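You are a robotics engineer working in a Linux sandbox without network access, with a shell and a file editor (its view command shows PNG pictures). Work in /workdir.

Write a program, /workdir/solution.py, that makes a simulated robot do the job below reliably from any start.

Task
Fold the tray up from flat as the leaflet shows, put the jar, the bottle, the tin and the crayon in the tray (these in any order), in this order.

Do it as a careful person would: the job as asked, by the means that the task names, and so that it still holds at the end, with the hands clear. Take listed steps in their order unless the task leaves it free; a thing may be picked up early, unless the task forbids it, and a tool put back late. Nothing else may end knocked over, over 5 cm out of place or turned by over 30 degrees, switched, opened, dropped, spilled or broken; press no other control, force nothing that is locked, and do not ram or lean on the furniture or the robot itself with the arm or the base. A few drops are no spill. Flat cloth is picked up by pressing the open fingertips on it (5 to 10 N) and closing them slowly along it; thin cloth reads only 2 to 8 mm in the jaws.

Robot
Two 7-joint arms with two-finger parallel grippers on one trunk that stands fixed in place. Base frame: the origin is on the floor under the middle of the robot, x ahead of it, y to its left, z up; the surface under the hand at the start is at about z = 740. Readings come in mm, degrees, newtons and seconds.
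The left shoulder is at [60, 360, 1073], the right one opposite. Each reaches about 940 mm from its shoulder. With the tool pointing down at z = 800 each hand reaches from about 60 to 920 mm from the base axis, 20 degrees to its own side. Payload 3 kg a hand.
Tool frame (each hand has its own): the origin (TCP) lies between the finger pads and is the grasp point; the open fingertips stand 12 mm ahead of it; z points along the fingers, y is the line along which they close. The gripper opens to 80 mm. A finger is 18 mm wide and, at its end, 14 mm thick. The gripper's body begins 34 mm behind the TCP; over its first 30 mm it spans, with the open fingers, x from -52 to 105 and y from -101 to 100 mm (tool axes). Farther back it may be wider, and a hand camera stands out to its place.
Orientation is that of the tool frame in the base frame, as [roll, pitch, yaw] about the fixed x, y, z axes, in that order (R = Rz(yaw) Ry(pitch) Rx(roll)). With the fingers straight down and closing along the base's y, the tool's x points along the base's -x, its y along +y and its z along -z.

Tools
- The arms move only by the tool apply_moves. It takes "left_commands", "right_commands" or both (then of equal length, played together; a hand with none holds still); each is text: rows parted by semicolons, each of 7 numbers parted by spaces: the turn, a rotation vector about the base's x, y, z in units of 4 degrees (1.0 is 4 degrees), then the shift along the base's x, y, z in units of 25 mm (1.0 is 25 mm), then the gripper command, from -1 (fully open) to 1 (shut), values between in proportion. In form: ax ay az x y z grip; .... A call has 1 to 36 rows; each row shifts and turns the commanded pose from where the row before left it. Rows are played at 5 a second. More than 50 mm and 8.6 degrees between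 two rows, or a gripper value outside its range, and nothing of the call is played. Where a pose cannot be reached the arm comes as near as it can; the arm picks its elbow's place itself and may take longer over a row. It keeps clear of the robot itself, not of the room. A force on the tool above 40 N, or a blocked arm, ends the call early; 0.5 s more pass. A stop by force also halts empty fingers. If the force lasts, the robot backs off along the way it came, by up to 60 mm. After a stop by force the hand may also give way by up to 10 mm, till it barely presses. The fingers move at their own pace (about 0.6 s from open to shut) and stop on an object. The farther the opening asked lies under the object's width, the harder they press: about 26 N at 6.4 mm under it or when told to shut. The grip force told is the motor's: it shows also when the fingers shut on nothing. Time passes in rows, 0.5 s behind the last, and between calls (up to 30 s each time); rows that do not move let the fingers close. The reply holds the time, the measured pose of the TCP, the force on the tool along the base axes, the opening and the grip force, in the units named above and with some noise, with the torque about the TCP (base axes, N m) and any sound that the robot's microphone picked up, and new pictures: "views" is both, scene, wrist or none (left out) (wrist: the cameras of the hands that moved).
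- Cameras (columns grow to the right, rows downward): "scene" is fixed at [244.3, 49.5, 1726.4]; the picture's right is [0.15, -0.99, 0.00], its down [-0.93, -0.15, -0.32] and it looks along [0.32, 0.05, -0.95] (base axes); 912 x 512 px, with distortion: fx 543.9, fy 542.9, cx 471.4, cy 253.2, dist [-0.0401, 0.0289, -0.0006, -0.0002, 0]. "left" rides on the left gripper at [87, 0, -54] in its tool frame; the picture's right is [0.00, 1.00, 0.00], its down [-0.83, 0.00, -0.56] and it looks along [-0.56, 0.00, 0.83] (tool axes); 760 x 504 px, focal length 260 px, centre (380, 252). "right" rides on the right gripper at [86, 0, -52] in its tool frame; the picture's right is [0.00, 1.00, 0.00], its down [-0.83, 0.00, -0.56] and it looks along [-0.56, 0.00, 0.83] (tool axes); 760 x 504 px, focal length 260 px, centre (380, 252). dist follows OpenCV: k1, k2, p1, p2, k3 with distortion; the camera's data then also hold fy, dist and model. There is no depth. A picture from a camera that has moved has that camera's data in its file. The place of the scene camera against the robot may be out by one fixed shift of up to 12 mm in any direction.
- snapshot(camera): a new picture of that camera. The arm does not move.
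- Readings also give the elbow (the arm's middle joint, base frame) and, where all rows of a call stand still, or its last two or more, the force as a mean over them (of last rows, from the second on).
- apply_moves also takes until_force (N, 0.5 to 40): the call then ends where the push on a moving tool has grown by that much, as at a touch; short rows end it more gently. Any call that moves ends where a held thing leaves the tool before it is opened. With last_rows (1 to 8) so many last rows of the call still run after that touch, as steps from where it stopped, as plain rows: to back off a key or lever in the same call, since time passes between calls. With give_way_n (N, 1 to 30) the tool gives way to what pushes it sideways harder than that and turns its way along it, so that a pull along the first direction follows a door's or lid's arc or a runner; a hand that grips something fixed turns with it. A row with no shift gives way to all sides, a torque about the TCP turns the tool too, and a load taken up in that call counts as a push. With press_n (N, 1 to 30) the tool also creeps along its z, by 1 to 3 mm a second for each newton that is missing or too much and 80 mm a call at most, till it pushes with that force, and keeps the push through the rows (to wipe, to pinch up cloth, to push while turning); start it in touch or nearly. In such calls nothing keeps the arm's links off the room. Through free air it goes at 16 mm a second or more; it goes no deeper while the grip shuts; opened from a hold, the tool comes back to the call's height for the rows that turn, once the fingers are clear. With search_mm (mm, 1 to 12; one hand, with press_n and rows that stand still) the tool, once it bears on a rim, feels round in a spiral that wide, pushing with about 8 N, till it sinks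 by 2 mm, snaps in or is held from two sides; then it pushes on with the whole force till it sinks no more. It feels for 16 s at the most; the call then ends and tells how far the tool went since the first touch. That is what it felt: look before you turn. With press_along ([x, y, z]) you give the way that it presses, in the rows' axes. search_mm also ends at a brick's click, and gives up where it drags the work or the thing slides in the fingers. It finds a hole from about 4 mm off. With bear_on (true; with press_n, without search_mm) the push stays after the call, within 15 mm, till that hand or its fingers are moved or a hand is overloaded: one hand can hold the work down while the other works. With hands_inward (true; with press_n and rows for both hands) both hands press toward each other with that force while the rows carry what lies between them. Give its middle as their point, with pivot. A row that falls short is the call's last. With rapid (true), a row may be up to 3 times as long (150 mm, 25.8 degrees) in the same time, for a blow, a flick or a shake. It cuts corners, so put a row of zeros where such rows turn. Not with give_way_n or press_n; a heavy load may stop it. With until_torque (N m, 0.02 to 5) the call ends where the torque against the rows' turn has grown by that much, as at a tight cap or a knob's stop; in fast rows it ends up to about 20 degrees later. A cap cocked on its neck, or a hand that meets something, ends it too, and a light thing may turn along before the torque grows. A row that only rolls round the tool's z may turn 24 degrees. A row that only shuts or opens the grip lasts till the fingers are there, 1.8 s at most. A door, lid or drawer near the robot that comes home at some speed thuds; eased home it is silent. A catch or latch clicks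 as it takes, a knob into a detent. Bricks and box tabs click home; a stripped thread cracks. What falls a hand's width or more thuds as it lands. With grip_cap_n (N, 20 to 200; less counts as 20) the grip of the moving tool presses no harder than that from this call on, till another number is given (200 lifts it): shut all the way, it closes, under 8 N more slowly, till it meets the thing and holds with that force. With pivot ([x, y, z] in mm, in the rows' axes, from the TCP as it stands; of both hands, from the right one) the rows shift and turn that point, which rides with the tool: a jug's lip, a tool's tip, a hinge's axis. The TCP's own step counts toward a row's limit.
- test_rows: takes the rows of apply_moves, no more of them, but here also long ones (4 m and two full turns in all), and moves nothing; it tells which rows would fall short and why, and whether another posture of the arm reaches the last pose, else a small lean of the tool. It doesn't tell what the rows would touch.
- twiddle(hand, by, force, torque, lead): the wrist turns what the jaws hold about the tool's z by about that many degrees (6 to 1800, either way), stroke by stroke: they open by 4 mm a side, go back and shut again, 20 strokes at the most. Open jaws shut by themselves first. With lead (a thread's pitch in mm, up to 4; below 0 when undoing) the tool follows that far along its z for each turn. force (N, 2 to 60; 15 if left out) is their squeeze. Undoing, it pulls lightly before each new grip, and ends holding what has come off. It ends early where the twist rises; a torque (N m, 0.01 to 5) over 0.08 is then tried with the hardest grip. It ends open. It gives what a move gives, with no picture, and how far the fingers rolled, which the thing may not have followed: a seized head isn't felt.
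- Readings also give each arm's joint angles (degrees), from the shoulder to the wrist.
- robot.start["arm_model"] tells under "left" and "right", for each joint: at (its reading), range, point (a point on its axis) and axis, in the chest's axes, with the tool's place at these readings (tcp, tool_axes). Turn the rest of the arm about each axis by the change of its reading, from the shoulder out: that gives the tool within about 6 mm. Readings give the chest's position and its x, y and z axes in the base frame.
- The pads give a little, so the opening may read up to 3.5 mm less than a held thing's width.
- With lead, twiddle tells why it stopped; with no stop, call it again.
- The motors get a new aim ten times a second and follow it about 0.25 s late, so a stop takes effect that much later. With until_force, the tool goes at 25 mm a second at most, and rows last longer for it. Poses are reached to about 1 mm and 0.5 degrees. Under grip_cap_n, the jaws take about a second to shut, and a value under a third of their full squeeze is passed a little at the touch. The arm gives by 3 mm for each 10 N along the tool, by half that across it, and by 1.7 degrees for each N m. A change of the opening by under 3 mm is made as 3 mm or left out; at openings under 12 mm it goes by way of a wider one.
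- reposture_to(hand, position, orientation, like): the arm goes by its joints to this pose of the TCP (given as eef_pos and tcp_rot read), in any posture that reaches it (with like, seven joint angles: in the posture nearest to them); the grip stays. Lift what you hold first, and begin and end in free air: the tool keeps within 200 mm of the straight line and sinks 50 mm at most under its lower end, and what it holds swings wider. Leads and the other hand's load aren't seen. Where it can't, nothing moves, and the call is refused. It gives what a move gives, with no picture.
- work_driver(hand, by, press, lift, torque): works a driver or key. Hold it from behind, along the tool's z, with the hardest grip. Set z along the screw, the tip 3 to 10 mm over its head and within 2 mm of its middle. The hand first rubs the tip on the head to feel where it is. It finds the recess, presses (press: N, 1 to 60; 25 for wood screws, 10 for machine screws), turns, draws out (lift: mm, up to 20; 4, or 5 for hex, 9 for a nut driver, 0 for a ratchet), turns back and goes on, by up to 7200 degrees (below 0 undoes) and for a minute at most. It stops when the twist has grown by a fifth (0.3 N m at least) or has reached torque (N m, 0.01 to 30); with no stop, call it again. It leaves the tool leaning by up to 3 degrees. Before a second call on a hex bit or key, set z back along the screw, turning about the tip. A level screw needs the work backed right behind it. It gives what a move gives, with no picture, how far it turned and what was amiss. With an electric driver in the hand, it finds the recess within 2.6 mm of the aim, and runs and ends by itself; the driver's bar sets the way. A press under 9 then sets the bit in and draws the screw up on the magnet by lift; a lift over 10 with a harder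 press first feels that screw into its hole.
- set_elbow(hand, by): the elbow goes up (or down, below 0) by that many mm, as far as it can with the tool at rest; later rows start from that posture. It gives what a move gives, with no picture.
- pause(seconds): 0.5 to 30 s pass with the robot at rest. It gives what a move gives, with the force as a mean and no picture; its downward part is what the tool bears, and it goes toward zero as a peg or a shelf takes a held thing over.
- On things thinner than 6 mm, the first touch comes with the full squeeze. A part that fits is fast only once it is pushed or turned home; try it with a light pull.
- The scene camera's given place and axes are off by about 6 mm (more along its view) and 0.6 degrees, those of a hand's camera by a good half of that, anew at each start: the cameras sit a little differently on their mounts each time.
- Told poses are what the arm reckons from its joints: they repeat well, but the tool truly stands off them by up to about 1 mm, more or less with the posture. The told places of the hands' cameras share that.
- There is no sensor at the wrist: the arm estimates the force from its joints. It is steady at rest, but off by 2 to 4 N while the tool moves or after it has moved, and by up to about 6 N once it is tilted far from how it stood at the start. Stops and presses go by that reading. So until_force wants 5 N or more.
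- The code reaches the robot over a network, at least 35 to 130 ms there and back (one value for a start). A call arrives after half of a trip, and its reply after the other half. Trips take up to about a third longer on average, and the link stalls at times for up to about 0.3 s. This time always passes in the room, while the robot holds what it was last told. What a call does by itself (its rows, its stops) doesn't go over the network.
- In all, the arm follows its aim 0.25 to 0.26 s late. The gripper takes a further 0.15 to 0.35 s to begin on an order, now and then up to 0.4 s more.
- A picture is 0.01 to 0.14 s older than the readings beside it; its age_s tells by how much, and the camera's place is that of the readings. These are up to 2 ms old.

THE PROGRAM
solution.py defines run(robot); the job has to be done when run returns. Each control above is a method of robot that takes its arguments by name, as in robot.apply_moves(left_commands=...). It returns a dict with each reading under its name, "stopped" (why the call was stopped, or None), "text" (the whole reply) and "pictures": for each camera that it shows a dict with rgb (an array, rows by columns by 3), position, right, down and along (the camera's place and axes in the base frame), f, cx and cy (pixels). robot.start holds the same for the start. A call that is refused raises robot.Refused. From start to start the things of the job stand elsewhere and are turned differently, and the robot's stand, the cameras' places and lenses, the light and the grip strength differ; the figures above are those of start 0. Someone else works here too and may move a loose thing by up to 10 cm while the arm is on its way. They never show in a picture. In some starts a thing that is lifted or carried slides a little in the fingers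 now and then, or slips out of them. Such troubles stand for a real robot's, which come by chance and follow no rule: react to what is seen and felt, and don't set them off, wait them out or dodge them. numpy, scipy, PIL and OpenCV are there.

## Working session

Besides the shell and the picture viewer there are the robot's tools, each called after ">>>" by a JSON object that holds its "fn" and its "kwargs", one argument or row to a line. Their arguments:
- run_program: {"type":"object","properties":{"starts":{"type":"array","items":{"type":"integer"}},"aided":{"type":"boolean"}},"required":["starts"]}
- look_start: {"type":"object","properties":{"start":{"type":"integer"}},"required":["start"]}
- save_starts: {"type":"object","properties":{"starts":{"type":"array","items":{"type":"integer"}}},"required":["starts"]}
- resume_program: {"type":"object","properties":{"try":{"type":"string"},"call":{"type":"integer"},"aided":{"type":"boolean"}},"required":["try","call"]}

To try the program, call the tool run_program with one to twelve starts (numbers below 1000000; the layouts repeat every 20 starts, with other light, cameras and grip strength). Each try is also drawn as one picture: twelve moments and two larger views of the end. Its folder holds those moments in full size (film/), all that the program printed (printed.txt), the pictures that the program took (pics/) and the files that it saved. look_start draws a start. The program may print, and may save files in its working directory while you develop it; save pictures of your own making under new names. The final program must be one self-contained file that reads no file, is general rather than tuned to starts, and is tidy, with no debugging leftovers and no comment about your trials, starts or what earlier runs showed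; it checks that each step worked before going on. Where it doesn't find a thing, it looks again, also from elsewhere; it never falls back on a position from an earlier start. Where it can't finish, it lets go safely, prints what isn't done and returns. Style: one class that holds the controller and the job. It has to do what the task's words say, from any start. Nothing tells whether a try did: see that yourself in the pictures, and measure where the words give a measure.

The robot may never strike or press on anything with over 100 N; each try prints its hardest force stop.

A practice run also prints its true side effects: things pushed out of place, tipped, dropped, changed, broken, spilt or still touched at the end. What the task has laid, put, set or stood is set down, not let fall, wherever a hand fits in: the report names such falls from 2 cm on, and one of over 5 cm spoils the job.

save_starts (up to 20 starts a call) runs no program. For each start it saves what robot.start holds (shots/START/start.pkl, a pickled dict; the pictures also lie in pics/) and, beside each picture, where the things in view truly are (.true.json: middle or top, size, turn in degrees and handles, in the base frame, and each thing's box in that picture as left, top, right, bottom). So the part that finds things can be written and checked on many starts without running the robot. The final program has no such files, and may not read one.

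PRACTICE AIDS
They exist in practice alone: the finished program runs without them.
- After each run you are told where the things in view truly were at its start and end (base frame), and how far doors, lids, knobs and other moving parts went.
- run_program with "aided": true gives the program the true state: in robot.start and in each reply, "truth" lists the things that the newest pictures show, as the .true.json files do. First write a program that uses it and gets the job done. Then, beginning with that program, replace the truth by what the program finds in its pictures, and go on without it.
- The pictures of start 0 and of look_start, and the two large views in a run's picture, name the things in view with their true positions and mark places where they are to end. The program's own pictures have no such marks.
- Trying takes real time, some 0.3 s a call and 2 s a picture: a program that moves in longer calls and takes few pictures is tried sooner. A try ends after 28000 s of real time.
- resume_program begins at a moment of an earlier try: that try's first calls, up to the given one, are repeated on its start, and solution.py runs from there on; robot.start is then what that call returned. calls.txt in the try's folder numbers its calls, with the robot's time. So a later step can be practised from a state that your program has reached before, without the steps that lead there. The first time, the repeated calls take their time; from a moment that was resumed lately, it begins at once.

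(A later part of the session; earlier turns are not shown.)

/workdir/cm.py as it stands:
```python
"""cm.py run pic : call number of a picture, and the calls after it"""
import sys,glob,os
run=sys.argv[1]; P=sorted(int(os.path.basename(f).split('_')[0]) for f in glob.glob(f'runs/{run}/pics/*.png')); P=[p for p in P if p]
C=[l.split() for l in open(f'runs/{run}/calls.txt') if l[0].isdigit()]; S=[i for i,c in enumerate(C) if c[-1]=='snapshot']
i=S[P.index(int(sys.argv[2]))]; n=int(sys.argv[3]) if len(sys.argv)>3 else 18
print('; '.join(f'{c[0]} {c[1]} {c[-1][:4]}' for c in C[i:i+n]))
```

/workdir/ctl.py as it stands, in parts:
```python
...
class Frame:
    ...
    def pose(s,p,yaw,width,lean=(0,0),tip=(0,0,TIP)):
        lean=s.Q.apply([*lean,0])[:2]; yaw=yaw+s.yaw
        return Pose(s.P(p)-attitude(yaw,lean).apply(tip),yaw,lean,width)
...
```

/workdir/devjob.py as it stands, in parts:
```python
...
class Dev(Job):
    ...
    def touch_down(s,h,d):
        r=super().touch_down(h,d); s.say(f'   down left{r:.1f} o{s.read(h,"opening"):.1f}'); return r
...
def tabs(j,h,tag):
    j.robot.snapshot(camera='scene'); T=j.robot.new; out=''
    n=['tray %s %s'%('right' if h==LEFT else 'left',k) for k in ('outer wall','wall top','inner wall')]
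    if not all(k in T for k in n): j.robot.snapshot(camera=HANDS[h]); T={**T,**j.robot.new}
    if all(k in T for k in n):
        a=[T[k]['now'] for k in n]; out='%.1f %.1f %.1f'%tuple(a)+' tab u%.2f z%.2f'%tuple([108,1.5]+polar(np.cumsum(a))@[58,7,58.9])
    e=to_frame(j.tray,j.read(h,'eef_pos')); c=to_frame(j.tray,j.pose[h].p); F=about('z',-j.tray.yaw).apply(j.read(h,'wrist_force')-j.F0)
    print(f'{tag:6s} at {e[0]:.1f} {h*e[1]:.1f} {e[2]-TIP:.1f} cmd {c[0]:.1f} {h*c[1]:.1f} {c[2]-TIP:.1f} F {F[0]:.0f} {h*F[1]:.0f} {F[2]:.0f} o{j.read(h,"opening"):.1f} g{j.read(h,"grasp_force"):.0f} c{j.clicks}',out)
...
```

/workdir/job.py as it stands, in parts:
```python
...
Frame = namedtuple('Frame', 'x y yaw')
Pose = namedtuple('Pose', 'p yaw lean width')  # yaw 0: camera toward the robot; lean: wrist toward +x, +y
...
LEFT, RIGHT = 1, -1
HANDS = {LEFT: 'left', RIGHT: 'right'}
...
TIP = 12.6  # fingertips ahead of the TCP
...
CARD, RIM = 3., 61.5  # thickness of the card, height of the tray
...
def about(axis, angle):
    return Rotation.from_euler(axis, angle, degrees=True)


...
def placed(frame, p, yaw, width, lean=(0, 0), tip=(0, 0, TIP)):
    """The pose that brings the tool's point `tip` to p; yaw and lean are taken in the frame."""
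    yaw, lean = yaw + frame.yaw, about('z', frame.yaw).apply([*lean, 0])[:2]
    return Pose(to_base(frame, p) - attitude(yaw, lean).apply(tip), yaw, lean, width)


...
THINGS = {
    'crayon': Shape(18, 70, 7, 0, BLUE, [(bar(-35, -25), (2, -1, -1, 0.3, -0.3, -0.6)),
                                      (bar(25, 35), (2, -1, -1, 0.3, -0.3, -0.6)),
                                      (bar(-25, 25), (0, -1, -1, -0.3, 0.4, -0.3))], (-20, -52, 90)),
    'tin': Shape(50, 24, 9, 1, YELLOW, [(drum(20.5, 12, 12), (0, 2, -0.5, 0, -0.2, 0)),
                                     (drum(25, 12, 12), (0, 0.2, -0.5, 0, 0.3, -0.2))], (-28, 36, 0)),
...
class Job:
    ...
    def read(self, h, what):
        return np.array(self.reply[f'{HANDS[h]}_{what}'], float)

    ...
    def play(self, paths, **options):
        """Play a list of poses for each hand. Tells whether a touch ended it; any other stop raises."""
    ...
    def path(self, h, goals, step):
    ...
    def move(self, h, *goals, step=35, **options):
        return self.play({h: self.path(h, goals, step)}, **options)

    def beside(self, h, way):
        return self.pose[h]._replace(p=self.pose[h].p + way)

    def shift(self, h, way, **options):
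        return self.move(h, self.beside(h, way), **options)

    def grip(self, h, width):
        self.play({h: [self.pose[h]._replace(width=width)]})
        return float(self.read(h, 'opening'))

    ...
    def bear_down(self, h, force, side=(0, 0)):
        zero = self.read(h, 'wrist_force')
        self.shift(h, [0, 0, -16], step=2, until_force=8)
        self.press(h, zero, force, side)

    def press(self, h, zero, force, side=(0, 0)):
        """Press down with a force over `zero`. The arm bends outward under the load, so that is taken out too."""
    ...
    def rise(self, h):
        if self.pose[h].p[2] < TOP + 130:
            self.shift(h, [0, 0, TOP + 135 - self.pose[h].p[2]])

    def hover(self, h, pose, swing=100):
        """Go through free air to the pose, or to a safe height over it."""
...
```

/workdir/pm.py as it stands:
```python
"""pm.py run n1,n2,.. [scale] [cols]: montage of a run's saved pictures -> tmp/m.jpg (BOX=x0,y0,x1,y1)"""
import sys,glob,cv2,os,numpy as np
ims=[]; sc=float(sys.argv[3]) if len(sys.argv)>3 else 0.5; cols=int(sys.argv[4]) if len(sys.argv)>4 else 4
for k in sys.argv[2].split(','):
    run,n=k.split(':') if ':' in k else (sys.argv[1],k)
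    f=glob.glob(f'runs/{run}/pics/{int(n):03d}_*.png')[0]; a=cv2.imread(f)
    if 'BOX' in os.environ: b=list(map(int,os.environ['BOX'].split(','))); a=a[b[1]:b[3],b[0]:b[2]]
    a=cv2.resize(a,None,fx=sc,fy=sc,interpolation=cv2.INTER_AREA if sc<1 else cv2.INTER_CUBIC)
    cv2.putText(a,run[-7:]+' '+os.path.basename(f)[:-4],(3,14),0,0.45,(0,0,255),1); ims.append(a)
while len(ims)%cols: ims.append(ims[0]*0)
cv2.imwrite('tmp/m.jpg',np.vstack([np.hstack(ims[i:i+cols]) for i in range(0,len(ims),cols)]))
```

View /workdir/tmp/m.jpg

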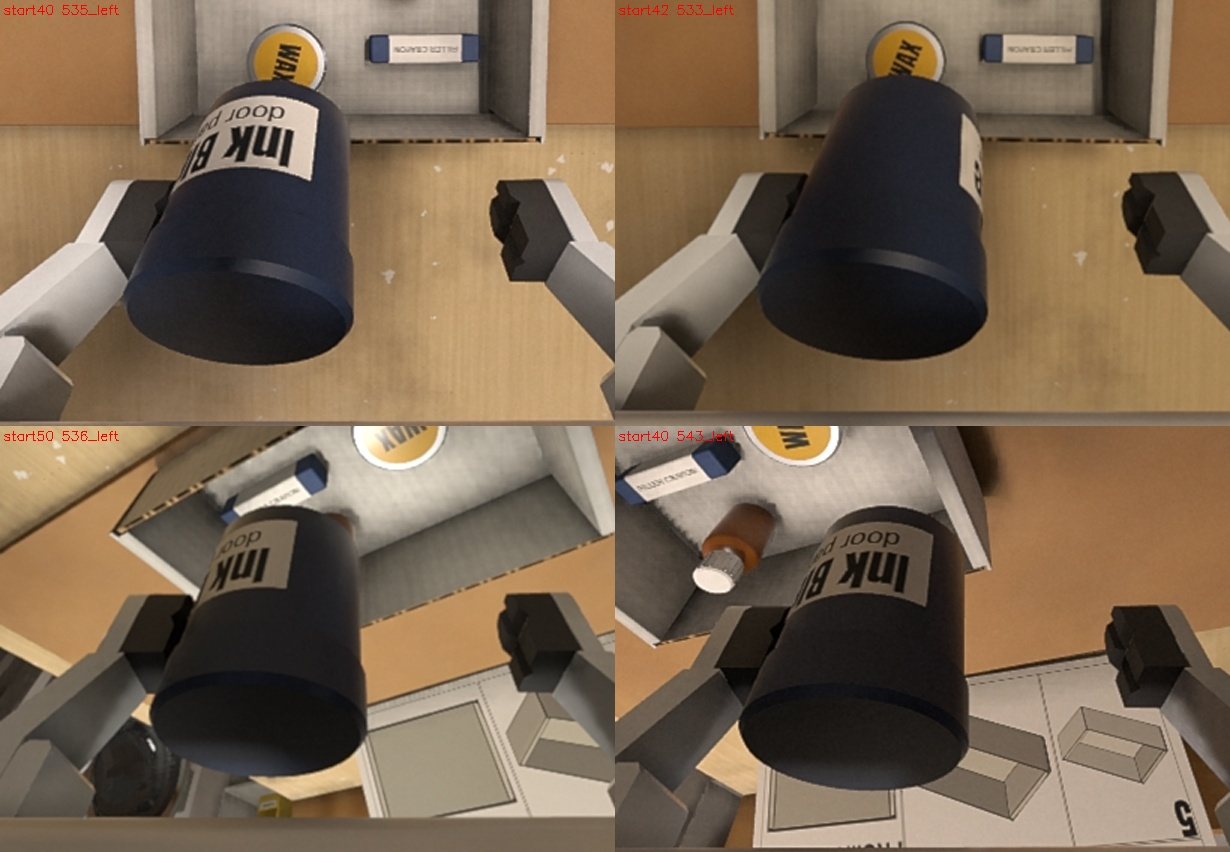

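```bash
cd /workdir && cat >> devjob.py <<'E'
def rel(j,h,name,tag):
    j.robot.snapshot(camera=HANDS[h]); T=j.robot.new.get(name)
    R=Rotation.from_euler('xyz',j.read(h,'tcp_rot'),degrees=True)
    d=R.inv().apply(np.array(T['centre'])-j.read(h,'eef_pos')) if T else None
    print(f'{tag:8s} tcp z{j.read(h,"eef_pos")[2]:.1f} o{j.read(h,"opening"):.1f} g{j.read(h,"grasp_force"):.0f} F',j.read(h,'wrist_force'),'rel',d,'z',T and T['centre'][2]); return T
E
cat > solution.py <<'E'
import sys; sys.path.insert(0,'/workdir')
from devjob import *
def run(robot):
    j=Dev(robot); h=LEFT; j.pose[h]=j.pose[h]._replace(width=0)
    T=rel(j,h,'jar','held'); print(T)
    j.touch_down(h,30); rel(j,h,'jar','down')
    j.grip(h,53); rel(j,h,'jar','53')
    j.shift(h,[0,0,5]); rel(j,h,'jar','up5')
    j.shift(h,[0,0,5]); rel(j,h,'jar','up10')
    j.shift(h,[0,0,-10],step=5); rel(j,h,'jar','back')
    j.shift(h,[0,0,-3],step=5); rel(j,h,'jar','-3')
    j.grip(h,62); rel(j,h,'jar','62')
    j.shift(h,[0,0,13]); rel(j,h,'jar','up10')
E
```

```text
(no output)
```

>>> {"fn": "resume_program", "kwargs": {
  "try": "055_start40",
  "call": 474,
  "aided": true
}}

```text
start 40: the program ran to its end; ended at 845 s after 20 calls; force stops 0; side effects: touch up jar is still touched; picture: runs/056_start40/film.png
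truly, at the start (base frame, mm): tray middle [610.0, 150.0, 759.0], turned -90.0 degrees; jar middle [660.0, 481.0, 784.0], turned -46.0 degrees; tray inside top [614.0, 150.0, 761.0], turned -90.0 degrees; bottle middle [771.0, -107.0, 784.0], turned 103.0 degrees; tin middle [570.0, 428.0, 770.0], turned -179.0 degrees; crayon middle [523.0, -148.0, 767.0], turned 35.0 degrees; tray right back ear middle [704.0, 15.0, 759.0], turned to 0.0 degrees (shut 90.0, open 0.0); tray right inner wall middle [610.0, -52.0, 759.0], turned to 0.0 degrees (shut 90.0, open 0.0); tray right wall top middle [610.0, -20.0, 759.0], turned to 0.0 degrees (shut 90.0, open 0.0); tray right outer wall middle [610.0, 12.0, 759.0], turned to 0.0 degrees (shut 90.0, open 0.0); tray right front ear middle [516.0, 15.0, 759.0], turned to 0.0 degrees (shut 90.0, open 0.0); tray back wall middle [706.0, 150.0, 759.0], turned to 0.0 degrees (shut 90.0, open 0.0); touch-up tray board middle [635.0, 150.0, 749.0], turned -90.0 degrees; tray left front ear middle [516.0, 285.0, 759.0], turned to 0.0 degrees (shut 90.0, open 0.0); leaflet middle [927.0, 143.0, 873.0], turned -92.0 degrees; tray front wall middle [514.0, 150.0, 759.0], turned to 0.0 degrees (shut 90.0, open 0.0)
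truly, at the end (base frame, mm): tray middle [539.0, 150.0, 759.0], turned 90.0 degrees; jar middle [570.0, 181.0, 797.0], turned -61.0 degrees; tray inside top [535.0, 150.0, 761.0], turned 90.0 degrees; bottle middle [572.0, 109.0, 787.0], turned 88.0 degrees; tin middle [511.0, 185.0, 773.0], turned 166.0 degrees; crayon middle [520.0, 98.0, 770.0], turned 91.0 degrees; tray front wall middle [606.0, 151.0, 789.0], turned to 89.5 degrees (shut 90.0, open 0.0); tray right inner wall middle [538.0, 252.0, 789.0], turned to 90.6 degrees (shut 90.0, open 0.0); tray right wall top middle [538.0, 256.0, 818.0], turned to 88.7 degrees (shut 90.0, open 0.0); tray right outer wall middle [538.0, 259.0, 789.0], turned to 89.5 degrees (shut 90.0, open 0.0); touch-up tray board middle [635.0, 150.0, 749.0], turned -90.0 degrees; tray right back ear middle [502.0, 255.0, 787.0], turned to 89.6 degrees (shut 90.0, open 0.0); tray back wall middle [472.0, 150.0, 789.0], turned to 90.1 degrees (shut 90.0, open 0.0); tray left inner wall middle [539.0, 49.0, 789.0], turned to 88.7 degrees (shut 90.0, open 0.0); tray left front ear middle [576.0, 46.0, 787.0], turned to 89.6 degrees (shut 90.0, open 0.0); tray left wall top middle [539.0, 45.0, 817.0], turned to 90.6 degrees (shut 90.0, open 0.0)
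truly, parts that move: tray right back ear turns from 90 (shut) to 0 (open) degrees: 0 at the start, -22.3 to 147.9 on the way, 89.6 at the end; tray right inner wall turns from 90 (shut) to 0 (open) degrees: 0 at the start, 0 to 110.3 on the way, 90.6 at the end; tray right wall top turns from 90 (shut) to 0 (open) degrees: 0 at the start, 0 to 90.2 on the way, 88.7 at the end; tray right outer wall turns from 90 (shut) to 0 (open) degrees: 0 at the start, 0 to 90 on the way, 89.5 at the end; tray right front ear turns from 90 (shut) to 0 (open) degrees: 0 at the start, -22.1 to 141.9 on the way, 89.6 at the end; tray back wall turns from 90 (shut) to 0 (open) degrees: 0 at the start, 0 to 144.3 on the way, 90.1 at the end; tray left front ear turns from 90 (shut) to 0 (open) degrees: 0 at the start, -22.1 to 147.6 on the way, 89.6 at the end; tray front wall turns from 90 (shut) to 0 (open) degrees: 0 at the start, 0 to 144.2 on the way, 89.5 at the end
held     tcp z795.3 o42.2 g24 F [-1.2  0.7  5.6] rel [0.2 0.2 8.3] z 787.0
{'name': 'jar', 'centre': [570.0, 191.0, 787.0], 'size': [45.0, 45.0, 52.0], 'yaw': -60.0, 'tilt': 1, 'foot_top_z': [761.0, 813.0]}
down     tcp z795.4 o42.2 g23 F [-0.7  0.   0.5] rel [0.3 0.2 8.4] z 787.0
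53       tcp z795.4 o53.4 g0 F [-0.9 -0.2  0.3] rel [ 0.3 -4.8  8.4] z 787.0
up5      tcp z799.6 o53.4 g0 F [-0.9  0.2 -1.2] rel [ 0.2 -5.   7.6] z 792.0
up10     tcp z804.6 o53.4 g0 F [ 0.1 -0.4 -1. ] rel [-0.1 -5.2  8.6] z 796.0
back     tcp z795.4 o53.4 g0 F [-0.1  0.2  0.8] rel [ 0.3 -5.2  8.4] z 787.0
-3       tcp z795.2 o53.4 g0 F [-2.3  0.2  8.1] rel [ 0.4 -4.7  8.2] z 787.0
62       tcp z795.2 o62.2 g0 F [-0.1  0.6  1.6] rel [ 0.4 -9.8  8.3] z 787.0
up10     tcp z805.4 o62.2 g0 F [ 0.1  0.5 -0.4] rel [  0.  -10.    8.4] z 797.0
```

```bash
cd /workdir && cat > solution.py <<'E'
import sys; sys.path.insert(0,'/workdir')
from devjob import *
def run(robot):
    j=Dev(robot); h=LEFT; j.pose[h]=j.pose[h]._replace(width=0)
    def jar():
        j.robot.snapshot(camera='left'); return np.array(j.robot.T['jar']['centre'])
    j.shift(h,[0,0,90]); j.move(h,j.pose[h]._replace(p=np.array([620.,380,880]))); j.touch_down(h,100); j.grip(h,53)
    def stuck():
        a=jar(); j.shift(h,[0,0,6]); b=jar(); j.shift(h,[0,0,-6],step=3); return b[2]-a[2]>3
    print('stuck',stuck())
    home=j.pose[h]
    def regrip(): j.grip(h,0); j.grip(h,53)
    def push(d):
        def f():
            j.shift(h,[0,0,-d],step=2); rel(j,h,'jar',f'push{d}'); j.move(h,home,step=2)
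        return f
    def twist():
        j.shift(h,[0,0,-2]); j.move(h,j.pose[h]._replace(yaw=home.yaw+25)); j.move(h,j.pose[h]._replace(yaw=home.yaw-25)); j.move(h,home)
    def tilt():
        j.move(h,home._replace(lean=np.array([0,10.]))); j.move(h,home._replace(lean=np.array([0,-10.]))); j.move(h,home)
    def openpress():
        j.shift(h,[0,0,-5],step=2); j.grip(h,70); rel(j,h,'jar','openpr'); j.move(h,home,step=2)
    for n,f in (('regrip',regrip),('push4',push(4)),('push8',push(8)),('openpress',openpress),('twist',twist),('tilt',tilt)):
        try: f()
        except RuntimeError as e: print(e)
        s=stuck(); rel(j,h,'jar',n); print(n,'stuck',s)
        if not s: break
E
```

```text
(no output)
```

>>> {"fn": "resume_program", "kwargs": {
  "try": "055_start40",
  "call": 474,
  "aided": true
}}

```text
start 40: the program ran to its end; ended at 879 s after 60 calls; force stops 0; side effects: touch up jar is still touched; picture: runs/057_start40/film.png
truly, at the start (base frame, mm): tray middle [610.0, 150.0, 759.0], turned -90.0 degrees; jar middle [660.0, 481.0, 784.0], turned -46.0 degrees; tray inside top [614.0, 150.0, 761.0], turned -90.0 degrees; bottle middle [771.0, -107.0, 784.0], turned 103.0 degrees; tin middle [570.0, 428.0, 770.0], turned -179.0 degrees; crayon middle [523.0, -148.0, 767.0], turned 35.0 degrees; tray right back ear middle [704.0, 15.0, 759.0], turned to 0.0 degrees (shut 90.0, open 0.0); tray right inner wall middle [610.0, -52.0, 759.0], turned to 0.0 degrees (shut 90.0, open 0.0); tray right wall top middle [610.0, -20.0, 759.0], turned to 0.0 degrees (shut 90.0, open 0.0); tray right outer wall middle [610.0, 12.0, 759.0], turned to 0.0 degrees (shut 90.0, open 0.0); tray right front ear middle [516.0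, 15.0, 759.0], turned to 0.0 degrees (shut 90.0, open 0.0); tray back wall middle [706.0, 150.0, 759.0], turned to 0.0 degrees (shut 90.0, open 0.0); touch-up tray board middle [635.0, 150.0, 749.0], turned -90.0 degrees; tray left front ear middle [516.0, 285.0, 759.0], turned to 0.0 degrees (shut 90.0, open 0.0); leaflet middle [927.0, 143.0, 873.0], turned -92.0 degrees; tray front wall middle [514.0, 150.0, 759.0], turned to 0.0 degrees (shut 90.0, open 0.0)
truly, at the end (base frame, mm): tray middle [539.0, 151.0, 759.0], turned 90.0 degrees; jar middle [620.0, 375.0, 784.0], turned -61.0 degrees; tray inside top [535.0, 150.0, 761.0], turned 90.0 degrees; bottle middle [572.0, 109.0, 787.0], turned 88.0 degrees; tin middle [511.0, 185.0, 773.0], turned 166.0 degrees; crayon middle [520.0, 98.0, 770.0], turned 91.0 degrees; tray right front ear middle [575.0, 256.0, 787.0], turned to 89.6 degrees (shut 90.0, open 0.0); tray right outer wall middle [538.0, 259.0, 789.0], turned to 89.5 degrees (shut 90.0, open 0.0); tray right wall top middle [538.0, 256.0, 818.0], turned to 88.7 degrees (shut 90.0, open 0.0); tray right inner wall middle [538.0, 252.0, 789.0], turned to 90.6 degrees (shut 90.0, open 0.0); tray front wall middle [606.0, 151.0, 789.0], turned to 89.6 degrees (shut 90.0, open 0.0); touch-up tray board middle [635.0, 150.0, 749.0], turned -90.0 degrees; tray back wall middle [472.0, 150.0, 789.0], turned to 90.1 degrees (shut 90.0, open 0.0); tray left wall top middle [539.0, 45.0, 817.0], turned to 90.6 degrees (shut 90.0, open 0.0); tray left outer wall middle [539.0, 42.0, 789.0], turned to 89.5 degrees (shut 90.0, open 0.0); tray left inner wall middle [539.0, 49.0, 789.0], turned to 88.7 degrees (shut 90.0, open 0.0)
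truly, parts that move: tray right back ear turns from 90 (shut) to 0 (open) degrees: 0 at the start, 0 to 89.6 on the way, 89.6 at the end; tray right inner wall turns from 90 (shut) to 0 (open) degrees: 0 at the start, 0 to 90.6 on the way, 90.6 at the end; tray right wall top turns from 90 (shut) to 0 (open) degrees: 0 at the start, 0 to 88.7 on the way, 88.7 at the end; tray right outer wall turns from 90 (shut) to 0 (open) degrees: 0 at the start, 0 to 89.5 on the way, 89.5 at the end; tray right front ear turns from 90 (shut) to 0 (open) degrees: 0 at the start, 0 to 89.6 on the way, 89.6 at the end; tray back wall turns from 90 (shut) to 0 (open) degrees: 0 at the start, 0 to 90.1 on the way, 90.1 at the end; tray left front ear turns from 90 (shut) to 0 (open) degrees: 0 at the start, 0 to 0 on the way, 0 at the end; tray front wall turns from 90 (shut) to 0 (open) degrees: 0 at the start, 0 to 89.6 on the way, 89.6 at the end
stuck True
regrip   tcp z792.6 o53.4 g0 F [0.  0.1 2.9] rel [ 0.3 -5.5  8.6] z 784.0
regrip stuck True
push4    tcp z792.4 o53.4 g0 F [-2.8  0.5 11.2] rel [-0.2 -5.4  7.4] z 785.0
push4    tcp z792.6 o53.4 g0 F [-0.8 -1.1  3.8] rel [-0.2 -5.7  8.6] z 784.0
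push4 stuck True
push8    tcp z792.0 o53.7 g1 F [-4.7 -2.2 20.9] rel [ 0.2 -5.2  8.1] z 784.0
push8    tcp z792.7 o53.4 g0 F [-0.3 -1.   2. ] rel [-0.1 -6.   8.7] z 784.0
push8 stuck True
openpr   tcp z792.3 o70.4 g0 F [-1.3 -0.4  1.3] rel [ -0.1 -14.1   8.5] z 784.0
openpress tcp z792.6 o52.7 g0 F [-0.7  0.3  2.3] rel [ 0.3 -5.   8.6] z 784.0
openpress stuck True
twist    tcp z792.5 o52.4 g0 F [-0.7  0.7  0.3] rel [ 0.3 -4.8  8.5] z 784.0
twist stuck True
tilt     tcp z792.5 o52.7 g0 F [-1.   0.4  2. ] rel [-0.4 -4.7  8.5] z 784.0
tilt stuck True
```

```bash
cd /workdir && cat > exp3.py <<'E'
from devjob import *
def trials(j,h,name,holds,yaws,offs=((0,0),),width=45):
    def where():
        j.robot.snapshot(camera=HANDS[h]); return j.robot.T[name]
    for hold in holds:
        out=f'hold {hold}:'
        for k,yaw in enumerate(yaws):
            T=where(); c=np.array(T['centre']); z=T['foot_top_z'][0]
            o=about('z',yaw).apply([*offs[k%len(offs)],0])
            pose=Pose(np.r_[c[:2],z+hold+TIP]+o,yaw,np.zeros(2),width+22)
            j.move(h,pose); op=j.grip(h,0); j.shift(h,[0,0,10]); op2=j.read(h,'opening'); j.shift(h,[0,0,-10],step=5); j.grip(h,width+12)
            T=where(); d=about('z',-yaw).apply(np.array(T['centre'])-j.read(h,'eef_pos'))
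            out+=f' {(yaw-T["yaw"])%360:.0f}:{op2:.1f}'+('' if abs(d[1])<2 else f'[{d[1]:.0f}]')
            if abs(d[1])>4.5: print(out,'STUCK'); return False
            j.grip(h,width+22)
        print(out)
    return True
E
cat > solution.py <<'E'
import sys; sys.path.insert(0,'/workdir')
from exp3 import *
def run(robot):
    j=Dev(robot); h=LEFT; print(j.pose[h])
    y=j.pose[h].yaw
    trials(j,h,'jar',(38,33,14,18,27,22),y+np.arange(0,46,3.),offs=((0,0),(1,1),(-1,-1),(2,-1),(-2,1)))
E
```

```text
(no output)
```

>>> {"fn": "resume_program", "kwargs": {
  "try": "055_start40",
  "call": 469,
  "aided": true
}}

```text
start 40: the program ran to its end; ended at 1186 s after 439 calls; force stops 0; side effects: touch up jar on the floor; picture: runs/058_start40/film.png
truly, at the start (base frame, mm): tray middle [610.0, 150.0, 759.0], turned -90.0 degrees; jar middle [660.0, 481.0, 784.0], turned -46.0 degrees; tray inside top [614.0, 150.0, 761.0], turned -90.0 degrees; bottle middle [771.0, -107.0, 784.0], turned 103.0 degrees; tin middle [570.0, 428.0, 770.0], turned -179.0 degrees; crayon middle [523.0, -148.0, 767.0], turned 35.0 degrees; tray right back ear middle [704.0, 15.0, 759.0], turned to 0.0 degrees (shut 90.0, open 0.0); tray right inner wall middle [610.0, -52.0, 759.0], turned to 0.0 degrees (shut 90.0, open 0.0); tray right wall top middle [610.0, -20.0, 759.0], turned to 0.0 degrees (shut 90.0, open 0.0); tray right outer wall middle [610.0, 12.0, 759.0], turned to 0.0 degrees (shut 90.0, open 0.0); tray right front ear middle [516.0, 15.0, 759.0], turned to 0.0 degrees (shut 90.0, open 0.0); tray back wall middle [706.0, 150.0, 759.0], turned to 0.0 degrees (shut 90.0, open 0.0); touch-up tray board middle [635.0, 150.0, 749.0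], turned -90.0 degrees; tray left front ear middle [516.0, 285.0, 759.0], turned to 0.0 degrees (shut 90.0, open 0.0); leaflet middle [927.0, 143.0, 873.0], turned -92.0 degrees; tray front wall middle [514.0, 150.0, 759.0], turned to 0.0 degrees (shut 90.0, open 0.0)
truly, at the end (base frame, mm): tray middle [539.0, 151.0, 759.0], turned 90.0 degrees; tray inside top [535.0, 150.0, 761.0], turned 90.0 degrees; bottle middle [572.0, 109.0, 787.0], turned 88.0 degrees; tin middle [511.0, 185.0, 773.0], turned 166.0 degrees; crayon middle [520.0, 98.0, 770.0], turned 91.0 degrees; tray right front ear middle [575.0, 256.0, 787.0], turned to 89.6 degrees (shut 90.0, open 0.0); tray right outer wall middle [538.0, 259.0, 789.0], turned to 89.5 degrees (shut 90.0, open 0.0); tray right wall top middle [538.0, 256.0, 818.0], turned to 88.6 degrees (shut 90.0, open 0.0); tray right inner wall middle [538.0, 252.0, 789.0], turned to 90.7 degrees (shut 90.0, open 0.0); tray left wall top middle [539.0, 45.0, 817.0], turned to 90.6 degrees (shut 90.0, open 0.0); tray left outer wall middle [539.0, 42.0, 789.0], turned to 89.5 degrees (shut 90.0, open 0.0); tray left inner wall middle [539.0, 49.0, 789.0], turned to 88.7 degrees (shut 90.0, open 0.0); tray front wall middle [605.0, 151.0, 789.0], turned to 89.7 degrees (shut 90.0, open 0.0); touch-up tray board middle [635.0, 150.0, 749.0], turned -90.0 degrees; tray back wall middle [472.0, 150.0, 789.0], turned to 90.1 degrees (shut 90.0, open 0.0)
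truly, parts that move: tray right back ear turns from 90 (shut) to 0 (open) degrees: 0 at the start, -22.3 to 147.9 on the way, 89.6 at the end; tray right inner wall turns from 90 (shut) to 0 (open) degrees: 0 at the start, 0 to 110.3 on the way, 90.7 at the end; tray right wall top turns from 90 (shut) to 0 (open) degrees: 0 at the start, 0 to 90.2 on the way, 88.6 at the end; tray right outer wall turns from 90 (shut) to 0 (open) degrees: 0 at the start, 0 to 90 on the way, 89.5 at the end; tray right front ear turns from 90 (shut) to 0 (open) degrees: 0 at the start, -22.1 to 141.9 on the way, 89.6 at the end; tray back wall turns from 90 (shut) to 0 (open) degrees: 0 at the start, 0 to 144.3 on the way, 90.1 at the end; tray left front ear turns from 90 (shut) to 0 (open) degrees: 0 at the start, -22.1 to 147.6 on the way, 89.6 at the end; tray front wall turns from 90 (shut) to 0 (open) degrees: 0 at the start, 0 to 144.2 on the way, 89.7 at the end
Pose(p=array([659.8, 481.8, 792.4]), yaw=np.float64(15.100000000000023), lean=array([-0. ,  0.1]), width=array(67.))
hold 38: 61:43.9 63:43.9 66:44.2 69:44.2 72:44.2 75:43.9 79:43.9 81:43.9 84:43.9 87:44.2 90:44.2 93:44.2 96:43.9 99:43.9 102:43.9 105:43.9
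hold 33: 60:43.9 62:43.9 65:44.2 68:44.2 72:44.2 75:43.9 78:43.9 81:43.9 84:43.9 87:44.2 89:44.2 93:44.2 96:43.9 99:43.9 102:43.9 104:43.9
hold 14: 60:42.5 63:42.2 66:42.5 69:42.5 72:42.8 75:42.5 78:42.5 81:42.2 84:42.5 87:42.5 90:42.8 93:42.5 96:42.5 99:42.2 101:42.5 104:42.5
hold 18: 59:42.5 62:42.2 65:42.5 68:42.5 71:42.8 73:42.5[4] 6:0.0[128] STUCK
```

```bash
cd /workdir && cat > exp3.py <<'E'
from devjob import *
def trials(j,h,name,holds,yaws,offs=((0,0),),cap=200):
    width=THINGS[name].width
    def where():
        j.robot.snapshot(camera=HANDS[h]); return j.robot.T[name]
    j.rise(h); c=j.robot.T[name]['centre']; j.move(h,Pose(np.r_[c[:2],900],yaws[0],np.zeros(2),width+22))
    for hold in holds:
        out=f'{name} hold {hold} cap {cap}:'; ops=[]
        for k,yaw in enumerate(yaws):
            T=where(); c=np.array(T['centre']); z=T['foot_top_z'][0]
            o=about('z',yaw).apply([*offs[k%len(offs)],0])
            pose=Pose(np.r_[c[:2],z+hold+TIP]+o,yaw,np.zeros(2),width+22)
            j.move(h,pose); j.play({h:[j.pose[h]._replace(width=0)]},grip_cap_n=cap); g=j.read(h,'grasp_force')
            j.move(h,j.beside(h,[0,0,10]),j.pose[h],step=5); ops.append(float(j.read(h,'opening'))); j.grip(h,width+22)
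            T=where(); d=about('z',-yaw).apply(np.array(T['centre'])-j.read(h,'eef_pos'))
            if abs(d[1])>2.5: out+=f' {(yaw-T["yaw"])%360:.0f}[{d[1]:.0f}]'
            if abs(d[1])>7: print(out,ops,'STUCK'); return False
        print(out,f'g{g:.0f}',''.join(str(int(round((o-min(ops))/0.28))) for o in ops),min(ops))
    return True
E
cat > solution.py <<'E'
import sys; sys.path.insert(0,'/workdir')
from exp3 import *
def run(robot):
    j=Dev(robot); j.robot.snapshot(camera='scene'); Y=np.arange(-24,24,1.2); O=((0,0),(0.5,0),(-0.5,0))
    j.robot.T.update({t['name']:t for t in robot.start['truth']})
    trials(j,RIGHT,'bottle',(16,19,13),Y,O); j.rise(RIGHT)
    trials(j,LEFT,'tin',(9,6,12),Y,O) and trials(j,LEFT,'jar',(37,34,40,30),Y,O) and trials(j,LEFT,'jar',(22,18),Y,O,20) and trials(j,LEFT,'jar',(22,),Y,O)
E
```

```text
(no output)
```

>>> {"fn": "run_program", "kwargs": {
  "starts": [41,50],
  "aided": true
}}

```text
start 41: the program ran to its end; ended at 1771 s after 2040 calls; force stops 0; side effects: none; picture: runs/059_start41/film.png
truly, at the start (base frame, mm): tray middle [597.0, -42.0, 759.0], turned -92.0 degrees; jar middle [700.0, 232.0, 784.0], turned 14.0 degrees; tray inside top [601.0, -42.0, 761.0], turned -92.0 degrees; bottle middle [682.0, -344.0, 784.0], turned -58.0 degrees; tin middle [466.0, 194.0, 770.0], turned 72.0 degrees; crayon middle [496.0, -379.0, 767.0], turned 121.0 degrees; tray left inner wall middle [602.0, 160.0, 759.0], turned to 0.0 degrees (shut 90.0, open 0.0); tray left wall top middle [601.0, 128.0, 759.0], turned to 0.0 degrees (shut 90.0, open 0.0); tray left outer wall middle [600.0, 96.0, 759.0], turned to 0.0 degrees (shut 90.0, open 0.0); tray left front ear middle [506.0, 95.0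, 759.0], turned to 0.0 degrees (shut 90.0, open 0.0); tray left back ear middle [694.0, 90.0, 759.0], turned to 0.0 degrees (shut 90.0, open 0.0); tray right inner wall middle [591.0, -243.0, 759.0], turned to 0.0 degrees (shut 90.0, open 0.0); tray right wall top middle [592.0, -212.0, 759.0], turned to 0.0 degrees (shut 90.0, open 0.0); tray right front ear middle [499.0, -174.0, 759.0], turned to 0.0 degrees (shut 90.0, open 0.0); tray right outer wall middle [593.0, -179.0, 759.0], turned to 0.0 degrees (shut 90.0, open 0.0); tray front wall middle [501.0, -39.0, 759.0], turned to 0.0 degrees (shut 90.0, open 0.0)
truly, at the end (base frame, mm): tray middle [597.0, -42.0, 759.0], turned -92.0 degrees; jar middle [697.0, 345.0, 762.0], turned -85.0 degrees; bottle middle [689.0, -433.0, 756.0], turned -2.0 degrees; tin middle [464.0, 216.0, 770.0], turned 73.0 degrees; crayon middle [496.0, -379.0, 767.0], turned 121.0 degrees; tray left inner wall middle [602.0, 160.0, 759.0], turned to 0.0 degrees (shut 90.0, open 0.0); tray right inner wall middle [591.0, -243.0, 759.0], turned to 0.0 degrees (shut 90.0, open 0.0); tray left wall top middle [601.0, 128.0, 759.0], turned to 0.0 degrees (shut 90.0, open 0.0); tray left back ear middle [694.0, 90.0, 759.0], turned to 0.0 degrees (shut 90.0, open 0.0); tray right wall top middle [592.0, -212.0, 759.0], turned to 0.0 degrees (shut 90.0, open 0.0); tray right back ear middle [687.0, -179.0, 759.0], turned to 0.0 degrees (shut 90.0, open 0.0); tray left outer wall middle [600.0, 96.0, 759.0], turned to -0.0 degrees (shut 90.0, open 0.0); tray right outer wall middle [593.0, -179.0, 759.0], turned to -0.0 degrees (shut 90.0, open 0.0); tray back wall middle [692.0, -44.0, 759.0], turned to -0.0 degrees (shut 90.0, open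 0.0); touch-up tray board middle [622.0, -42.0, 749.0], turned -92.0 degrees; leaflet middle [924.0, -5.0, 873.0], turned -89.0 degrees
truly, parts that move: tray left inner wall turns from 90 (shut) to 0 (open) degrees: 0 at the start, 0 to 0 on the way, 0 at the end; tray left wall top turns from 90 (shut) to 0 (open) degrees: 0 at the start, 0 to 0 on the way, 0 at the end; tray left outer wall turns from 90 (shut) to 0 (open) degrees: 0 at the start, 0 to 0 on the way, -0 at the end; tray left front ear turns from 90 (shut) to 0 (open) degrees: 0 at the start, 0 to 0 on the way, 0 at the end; tray left back ear turns from 90 (shut) to 0 (open) degrees: 0 at the start, 0 to 0 on the way, 0 at the end; tray right inner wall turns from 90 (shut) to 0 (open) degrees: 0 at the start, 0 to 0 on the way, 0 at the end; tray right wall top turns from 90 (shut) to 0 (open) degrees: 0 at the start, 0 to 0 on the way, 0 at the end; tray right front ear turns from 90 (shut) to 0 (open) degrees: 0 at the start, 0 to 0 on the way, 0 at the end
bottle hold 16 cap 200: g28 1111111111111111111111111111110111111111 31.3
bottle hold 19 cap 200: g28 1111001111111111111111111111110001111111 31.1
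bottle hold 13 cap 200: 40[-11] [31.9, 31.9, 31.9, 31.9, 31.9, 31.9, 31.9, 31.9] STUCK
tin hold 9 cap 200: g28 1111222211111100001111122211111000001111 48.8
tin hold 6 cap 200: g28 1122222221111101111112222221111111111112 48.6
tin hold 12 cap 200: g28 1122222221111001111111222222111111111111 48.6
jar hold 37 cap 200: g27 1000000011122222221000000001112222221110 43.6
jar hold 34 cap 200: g27 1110000111122222222211100001111222222211 43.7
jar hold 40 cap 200: g28 1000000000101122222210100000001012222221 43.6
jar hold 30 cap 200: 329[7] 330[4] 73[19] [44.5, 44.5, 44.3, 44.1, 43.9, 43.7, 43.7, 43.7, 43.7, 45.5, 48.1] STUCK

start 50: the program ran to its end; ended at 1794 s after 2004 calls; force stops 0; side effects: touch up jar is still touched; picture: runs/059_start50/film.png
truly, at the start (base frame, mm): tray middle [703.0, -35.0, 759.0], turned -89.0 degrees; jar middle [839.0, 300.0, 784.0], turned -38.0 degrees; tray inside top [707.0, -35.0, 761.0], turned -89.0 degrees; bottle middle [719.0, -311.0, 784.0], turned -4.0 degrees; tin middle [597.0, 189.0, 770.0], turned -118.0 degrees; crayon middle [649.0, -363.0, 767.0], turned 64.0 degrees; tray left front ear middle [607.0, 99.0, 759.0], turned to 0.0 degrees (shut 90.0, open 0.0); tray right front ear middle [611.0, -171.0, 759.0], turned to 0.0 degrees (shut 90.0, open 0.0); tray left inner wall middle [700.0, 167.0, 759.0], turned to 0.0 degrees (shut 90.0, open 0.0); tray left wall top middle [701.0, 135.0, 759.0], turned to 0.0 degrees (shut 90.0, open 0.0); tray left outer wall middle [701.0, 103.0, 759.0], turned to 0.0 degrees (shut 90.0, open 0.0); tray right inner wall middle [707.0, -236.0, 759.0], turned to 0.0 degrees (shut 90.0, open 0.0); tray right wall top middle [706.0, -204.0, 759.0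], turned to 0.0 degrees (shut 90.0, open 0.0); tray right outer wall middle [706.0, -172.0, 759.0], turned to 0.0 degrees (shut 90.0, open 0.0); tray front wall middle [608.0, -36.0, 759.0], turned to 0.0 degrees (shut 90.0, open 0.0); tray left back ear middle [796.0, 102.0, 759.0], turned to 0.0 degrees (shut 90.0, open 0.0)
truly, at the end (base frame, mm): tray middle [703.0, -35.0, 759.0], turned -89.0 degrees; jar middle [848.0, 343.0, 770.0], turned -23.0 degrees; tray inside top [707.0, -35.0, 761.0], turned -89.0 degrees; bottle middle [718.0, -318.0, 784.0], turned -5.0 degrees; tin middle [599.0, 191.0, 770.0], turned -119.0 degrees; crayon middle [649.0, -363.0, 767.0], turned 64.0 degrees; tray right inner wall middle [707.0, -236.0, 759.0], turned to 0.0 degrees (shut 90.0, open 0.0); tray right wall top middle [706.0, -204.0, 759.0], turned to 0.0 degrees (shut 90.0, open 0.0); tray right outer wall middle [706.0, -172.0, 759.0], turned to -0.0 degrees (shut 90.0, open 0.0); tray right back ear middle [800.0, -168.0, 759.0], turned to 0.0 degrees (shut 90.0, open 0.0); tray left inner wall middle [700.0, 167.0, 759.0], turned to 0.0 degrees (shut 90.0, open 0.0); tray right front ear middle [611.0, -171.0, 759.0], turned to 0.0 degrees (shut 90.0, open 0.0); tray left back ear middle [796.0, 101.0, 759.0], turned to 0.0 degrees (shut 90.0, open 0.0); tray left wall top middle [701.0, 135.0, 759.0], turned to 0.0 degrees (shut 90.0, open 0.0); tray left outer wall middle [701.0, 103.0, 759.0], turned to -0.0 degrees (shut 90.0, open 0.0); touch-up tray board middle [728.0, -34.0, 749.0], turned -89.0 degrees
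truly, parts that move: tray left front ear turns from 90 (shut) to 0 (open) degrees: 0 at the start, 0 to 0 on the way, 0 at the end; tray right front ear turns from 90 (shut) to 0 (open) degrees: 0 at the start, 0 to 0 on the way, 0 at the end; tray left inner wall turns from 90 (shut) to 0 (open) degrees: 0 at the start, 0 to 0 on the way, 0 at the end; tray left wall top turns from 90 (shut) to 0 (open) degrees: 0 at the start, 0 to 0 on the way, 0 at the end; tray left outer wall turns from 90 (shut) to 0 (open) degrees: 0 at the start, 0 to 0 on the way, -0 at the end; tray right inner wall turns from 90 (shut) to 0 (open) degrees: 0 at the start, 0 to 0 on the way, 0 at the end; tray right wall top turns from 90 (shut) to 0 (open) degrees: 0 at the start, 0 to 0 on the way, 0 at the end; tray right outer wall turns from 90 (shut) to 0 (open) degrees: 0 at the start, 0 to 0 on the way, -0 at the end
bottle hold 16 cap 200: g36 0111111111111100111001111111111111001111 31.3
bottle hold 19 cap 200: g36 0111111111111001111011111111111111011111 31.3
bottle hold 13 cap 200: g36 1111000000000011111110000000111111100000 31.6
tin hold 9 cap 200: g36 1111100011112222222111110011111222222211 48.6
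tin hold 6 cap 200: g36 2110000001222222222220000001212222222221 48.5
tin hold 12 cap 200: g36 2200000011122222222211000000112222222221 48.5
jar hold 37 cap 200: g36 0111112222211111000011112222221111000011 43.5
jar hold 34 cap 200: g36 0111111222222111100001111112222111110000 43.7
jar hold 40 cap 200: 19[5] 13[17] [43.5, 43.5, 43.5, 43.5, 43.7, 43.7, 43.9, 43.7, 43.9, 43.9, 44.0, 44.0, 45.9] STUCK
```

```bash
cd /workdir; python3 pm.py 055_start45 568,571,574,590,595,598,603,606,609,625,628,631,646 0.5 4;  python3 cm.py 055_start45 574; python3 cm.py 055_start45 631
```

```text
521 890.5 snap; 522 891.8 appl; 523 895.5 appl; 524 897.2 appl; 525 898.3 appl; 526 899.5 appl; 527 902.9 appl; 528 906.6 appl; 529 907.8 appl; 530 909.6 appl; 531 910.3 appl; 532 911.1 appl; 533 912.3 appl; 534 916.3 repo; 535 917.3 appl; 536 917.4 snap; 537 920.3 repo; 538 921.2 appl
576 967.4 snap; 577 968.7 appl; 578 972.5 appl; 579 974.4 appl; 580 975.3 appl; 581 976.5 appl; 582 979.9 appl; 583 983.6 appl; 584 985.0 appl; 585 986.8 appl; 586 987.9 appl; 587 988.7 appl; 588 989.8 appl; 589 993.8 repo; 590 994.8 appl; 591 994.8 snap; 592 997.8 repo; 593 998.8 appl
```

View /workdir/tmp/m.jpg

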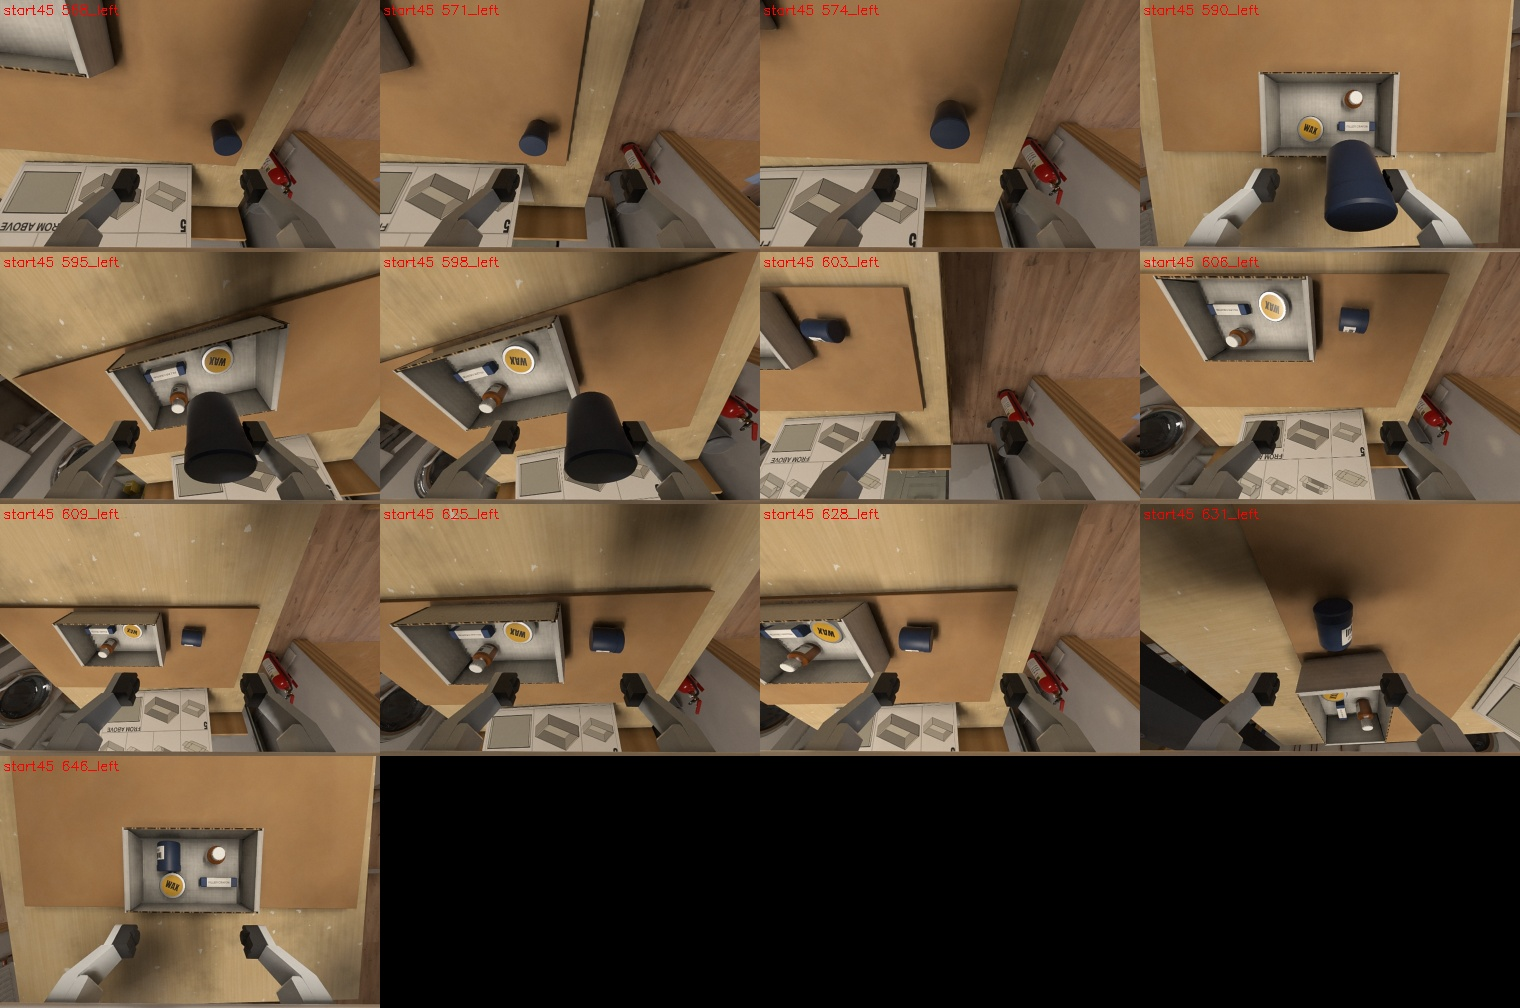

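```bash
cd /workdir && ls runs/055_start47/pics/*.png | xargs -n1 basename | sed 's/.png//; s/_left/L/; s/_right/R/' | sort -n | tr '\n' ' '; grep -c . runs/055_start47/calls.txt; awk '$NF=="snapshot"{printf "%s ", $1}' runs/055_start47/calls.txt
```

```text
000L 000R 000_scene 004L 006R 012L 014R 018L 021L 026R 030R 037L 039R 044L 048L 051L 070L 073L 078L 092L 098L 124L 129L 132R 136L 154L 159L 183L 189L 218L 224R 253R 258L 260R 264L 301L 306R 347R 352L 368L 373L 378R 381R 384R 401L 406R 409R 412R 431L 436L 442L 445L 448L 467L 472L 477R 480R 484R 487R 490R 506L 511L 516L 519L 522L 538L 543L 548L 554L 559L 511
4 6 10 12 15 18 22 25 30 32 36 39 42 57 60 64 76 81 102 107 109 113 128 133 154 159 185 190 216 221 223 227 261 266 304 309 324 329 334 337 340 356 361 364 367 385 390 395 398 401 419 424 429 432 436 439 442 457 462 467 470 473 488 493 498 503 508 
```

```bash
cd /workdir && cat > solution.py <<'E'
import sys; sys.path.insert(0,'/workdir')
from devjob import *
def run(robot):
    j=Dev(robot); h=LEFT; j.robot.snapshot(camera='scene'); j.robot.snapshot(camera='left'); T=j.robot.T
    a,b=(np.array(T[f'tray {s} outer wall']['pivot'][:2]) for s in ('right','left')); d=a-b
    j.tray=Frame(*(a+b)/2,np.degrees(np.arctan2(d[1],d[0]))-90); print(j.tray); j.F0=j.read(h,'wrist_force')
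    tabs(j,h,'before')
    j.hover(h,placed(j.tray,(0,105*h,130),-90*h,0)); j.move(h,placed(j.tray,(0,105*h,RIM+7),-90*h,0))
    zero=j.read(h,'wrist_force')
    j.bear_down(h,10); tabs(j,h,'10')
    for f in (15,20,25): j.press(h,zero,f); tabs(j,h,str(f))
    j.shift(h,[0,0,15],step=4); j.robot.pause(seconds=5); tabs(j,h,'after')
E
```

```text
(no output)
```

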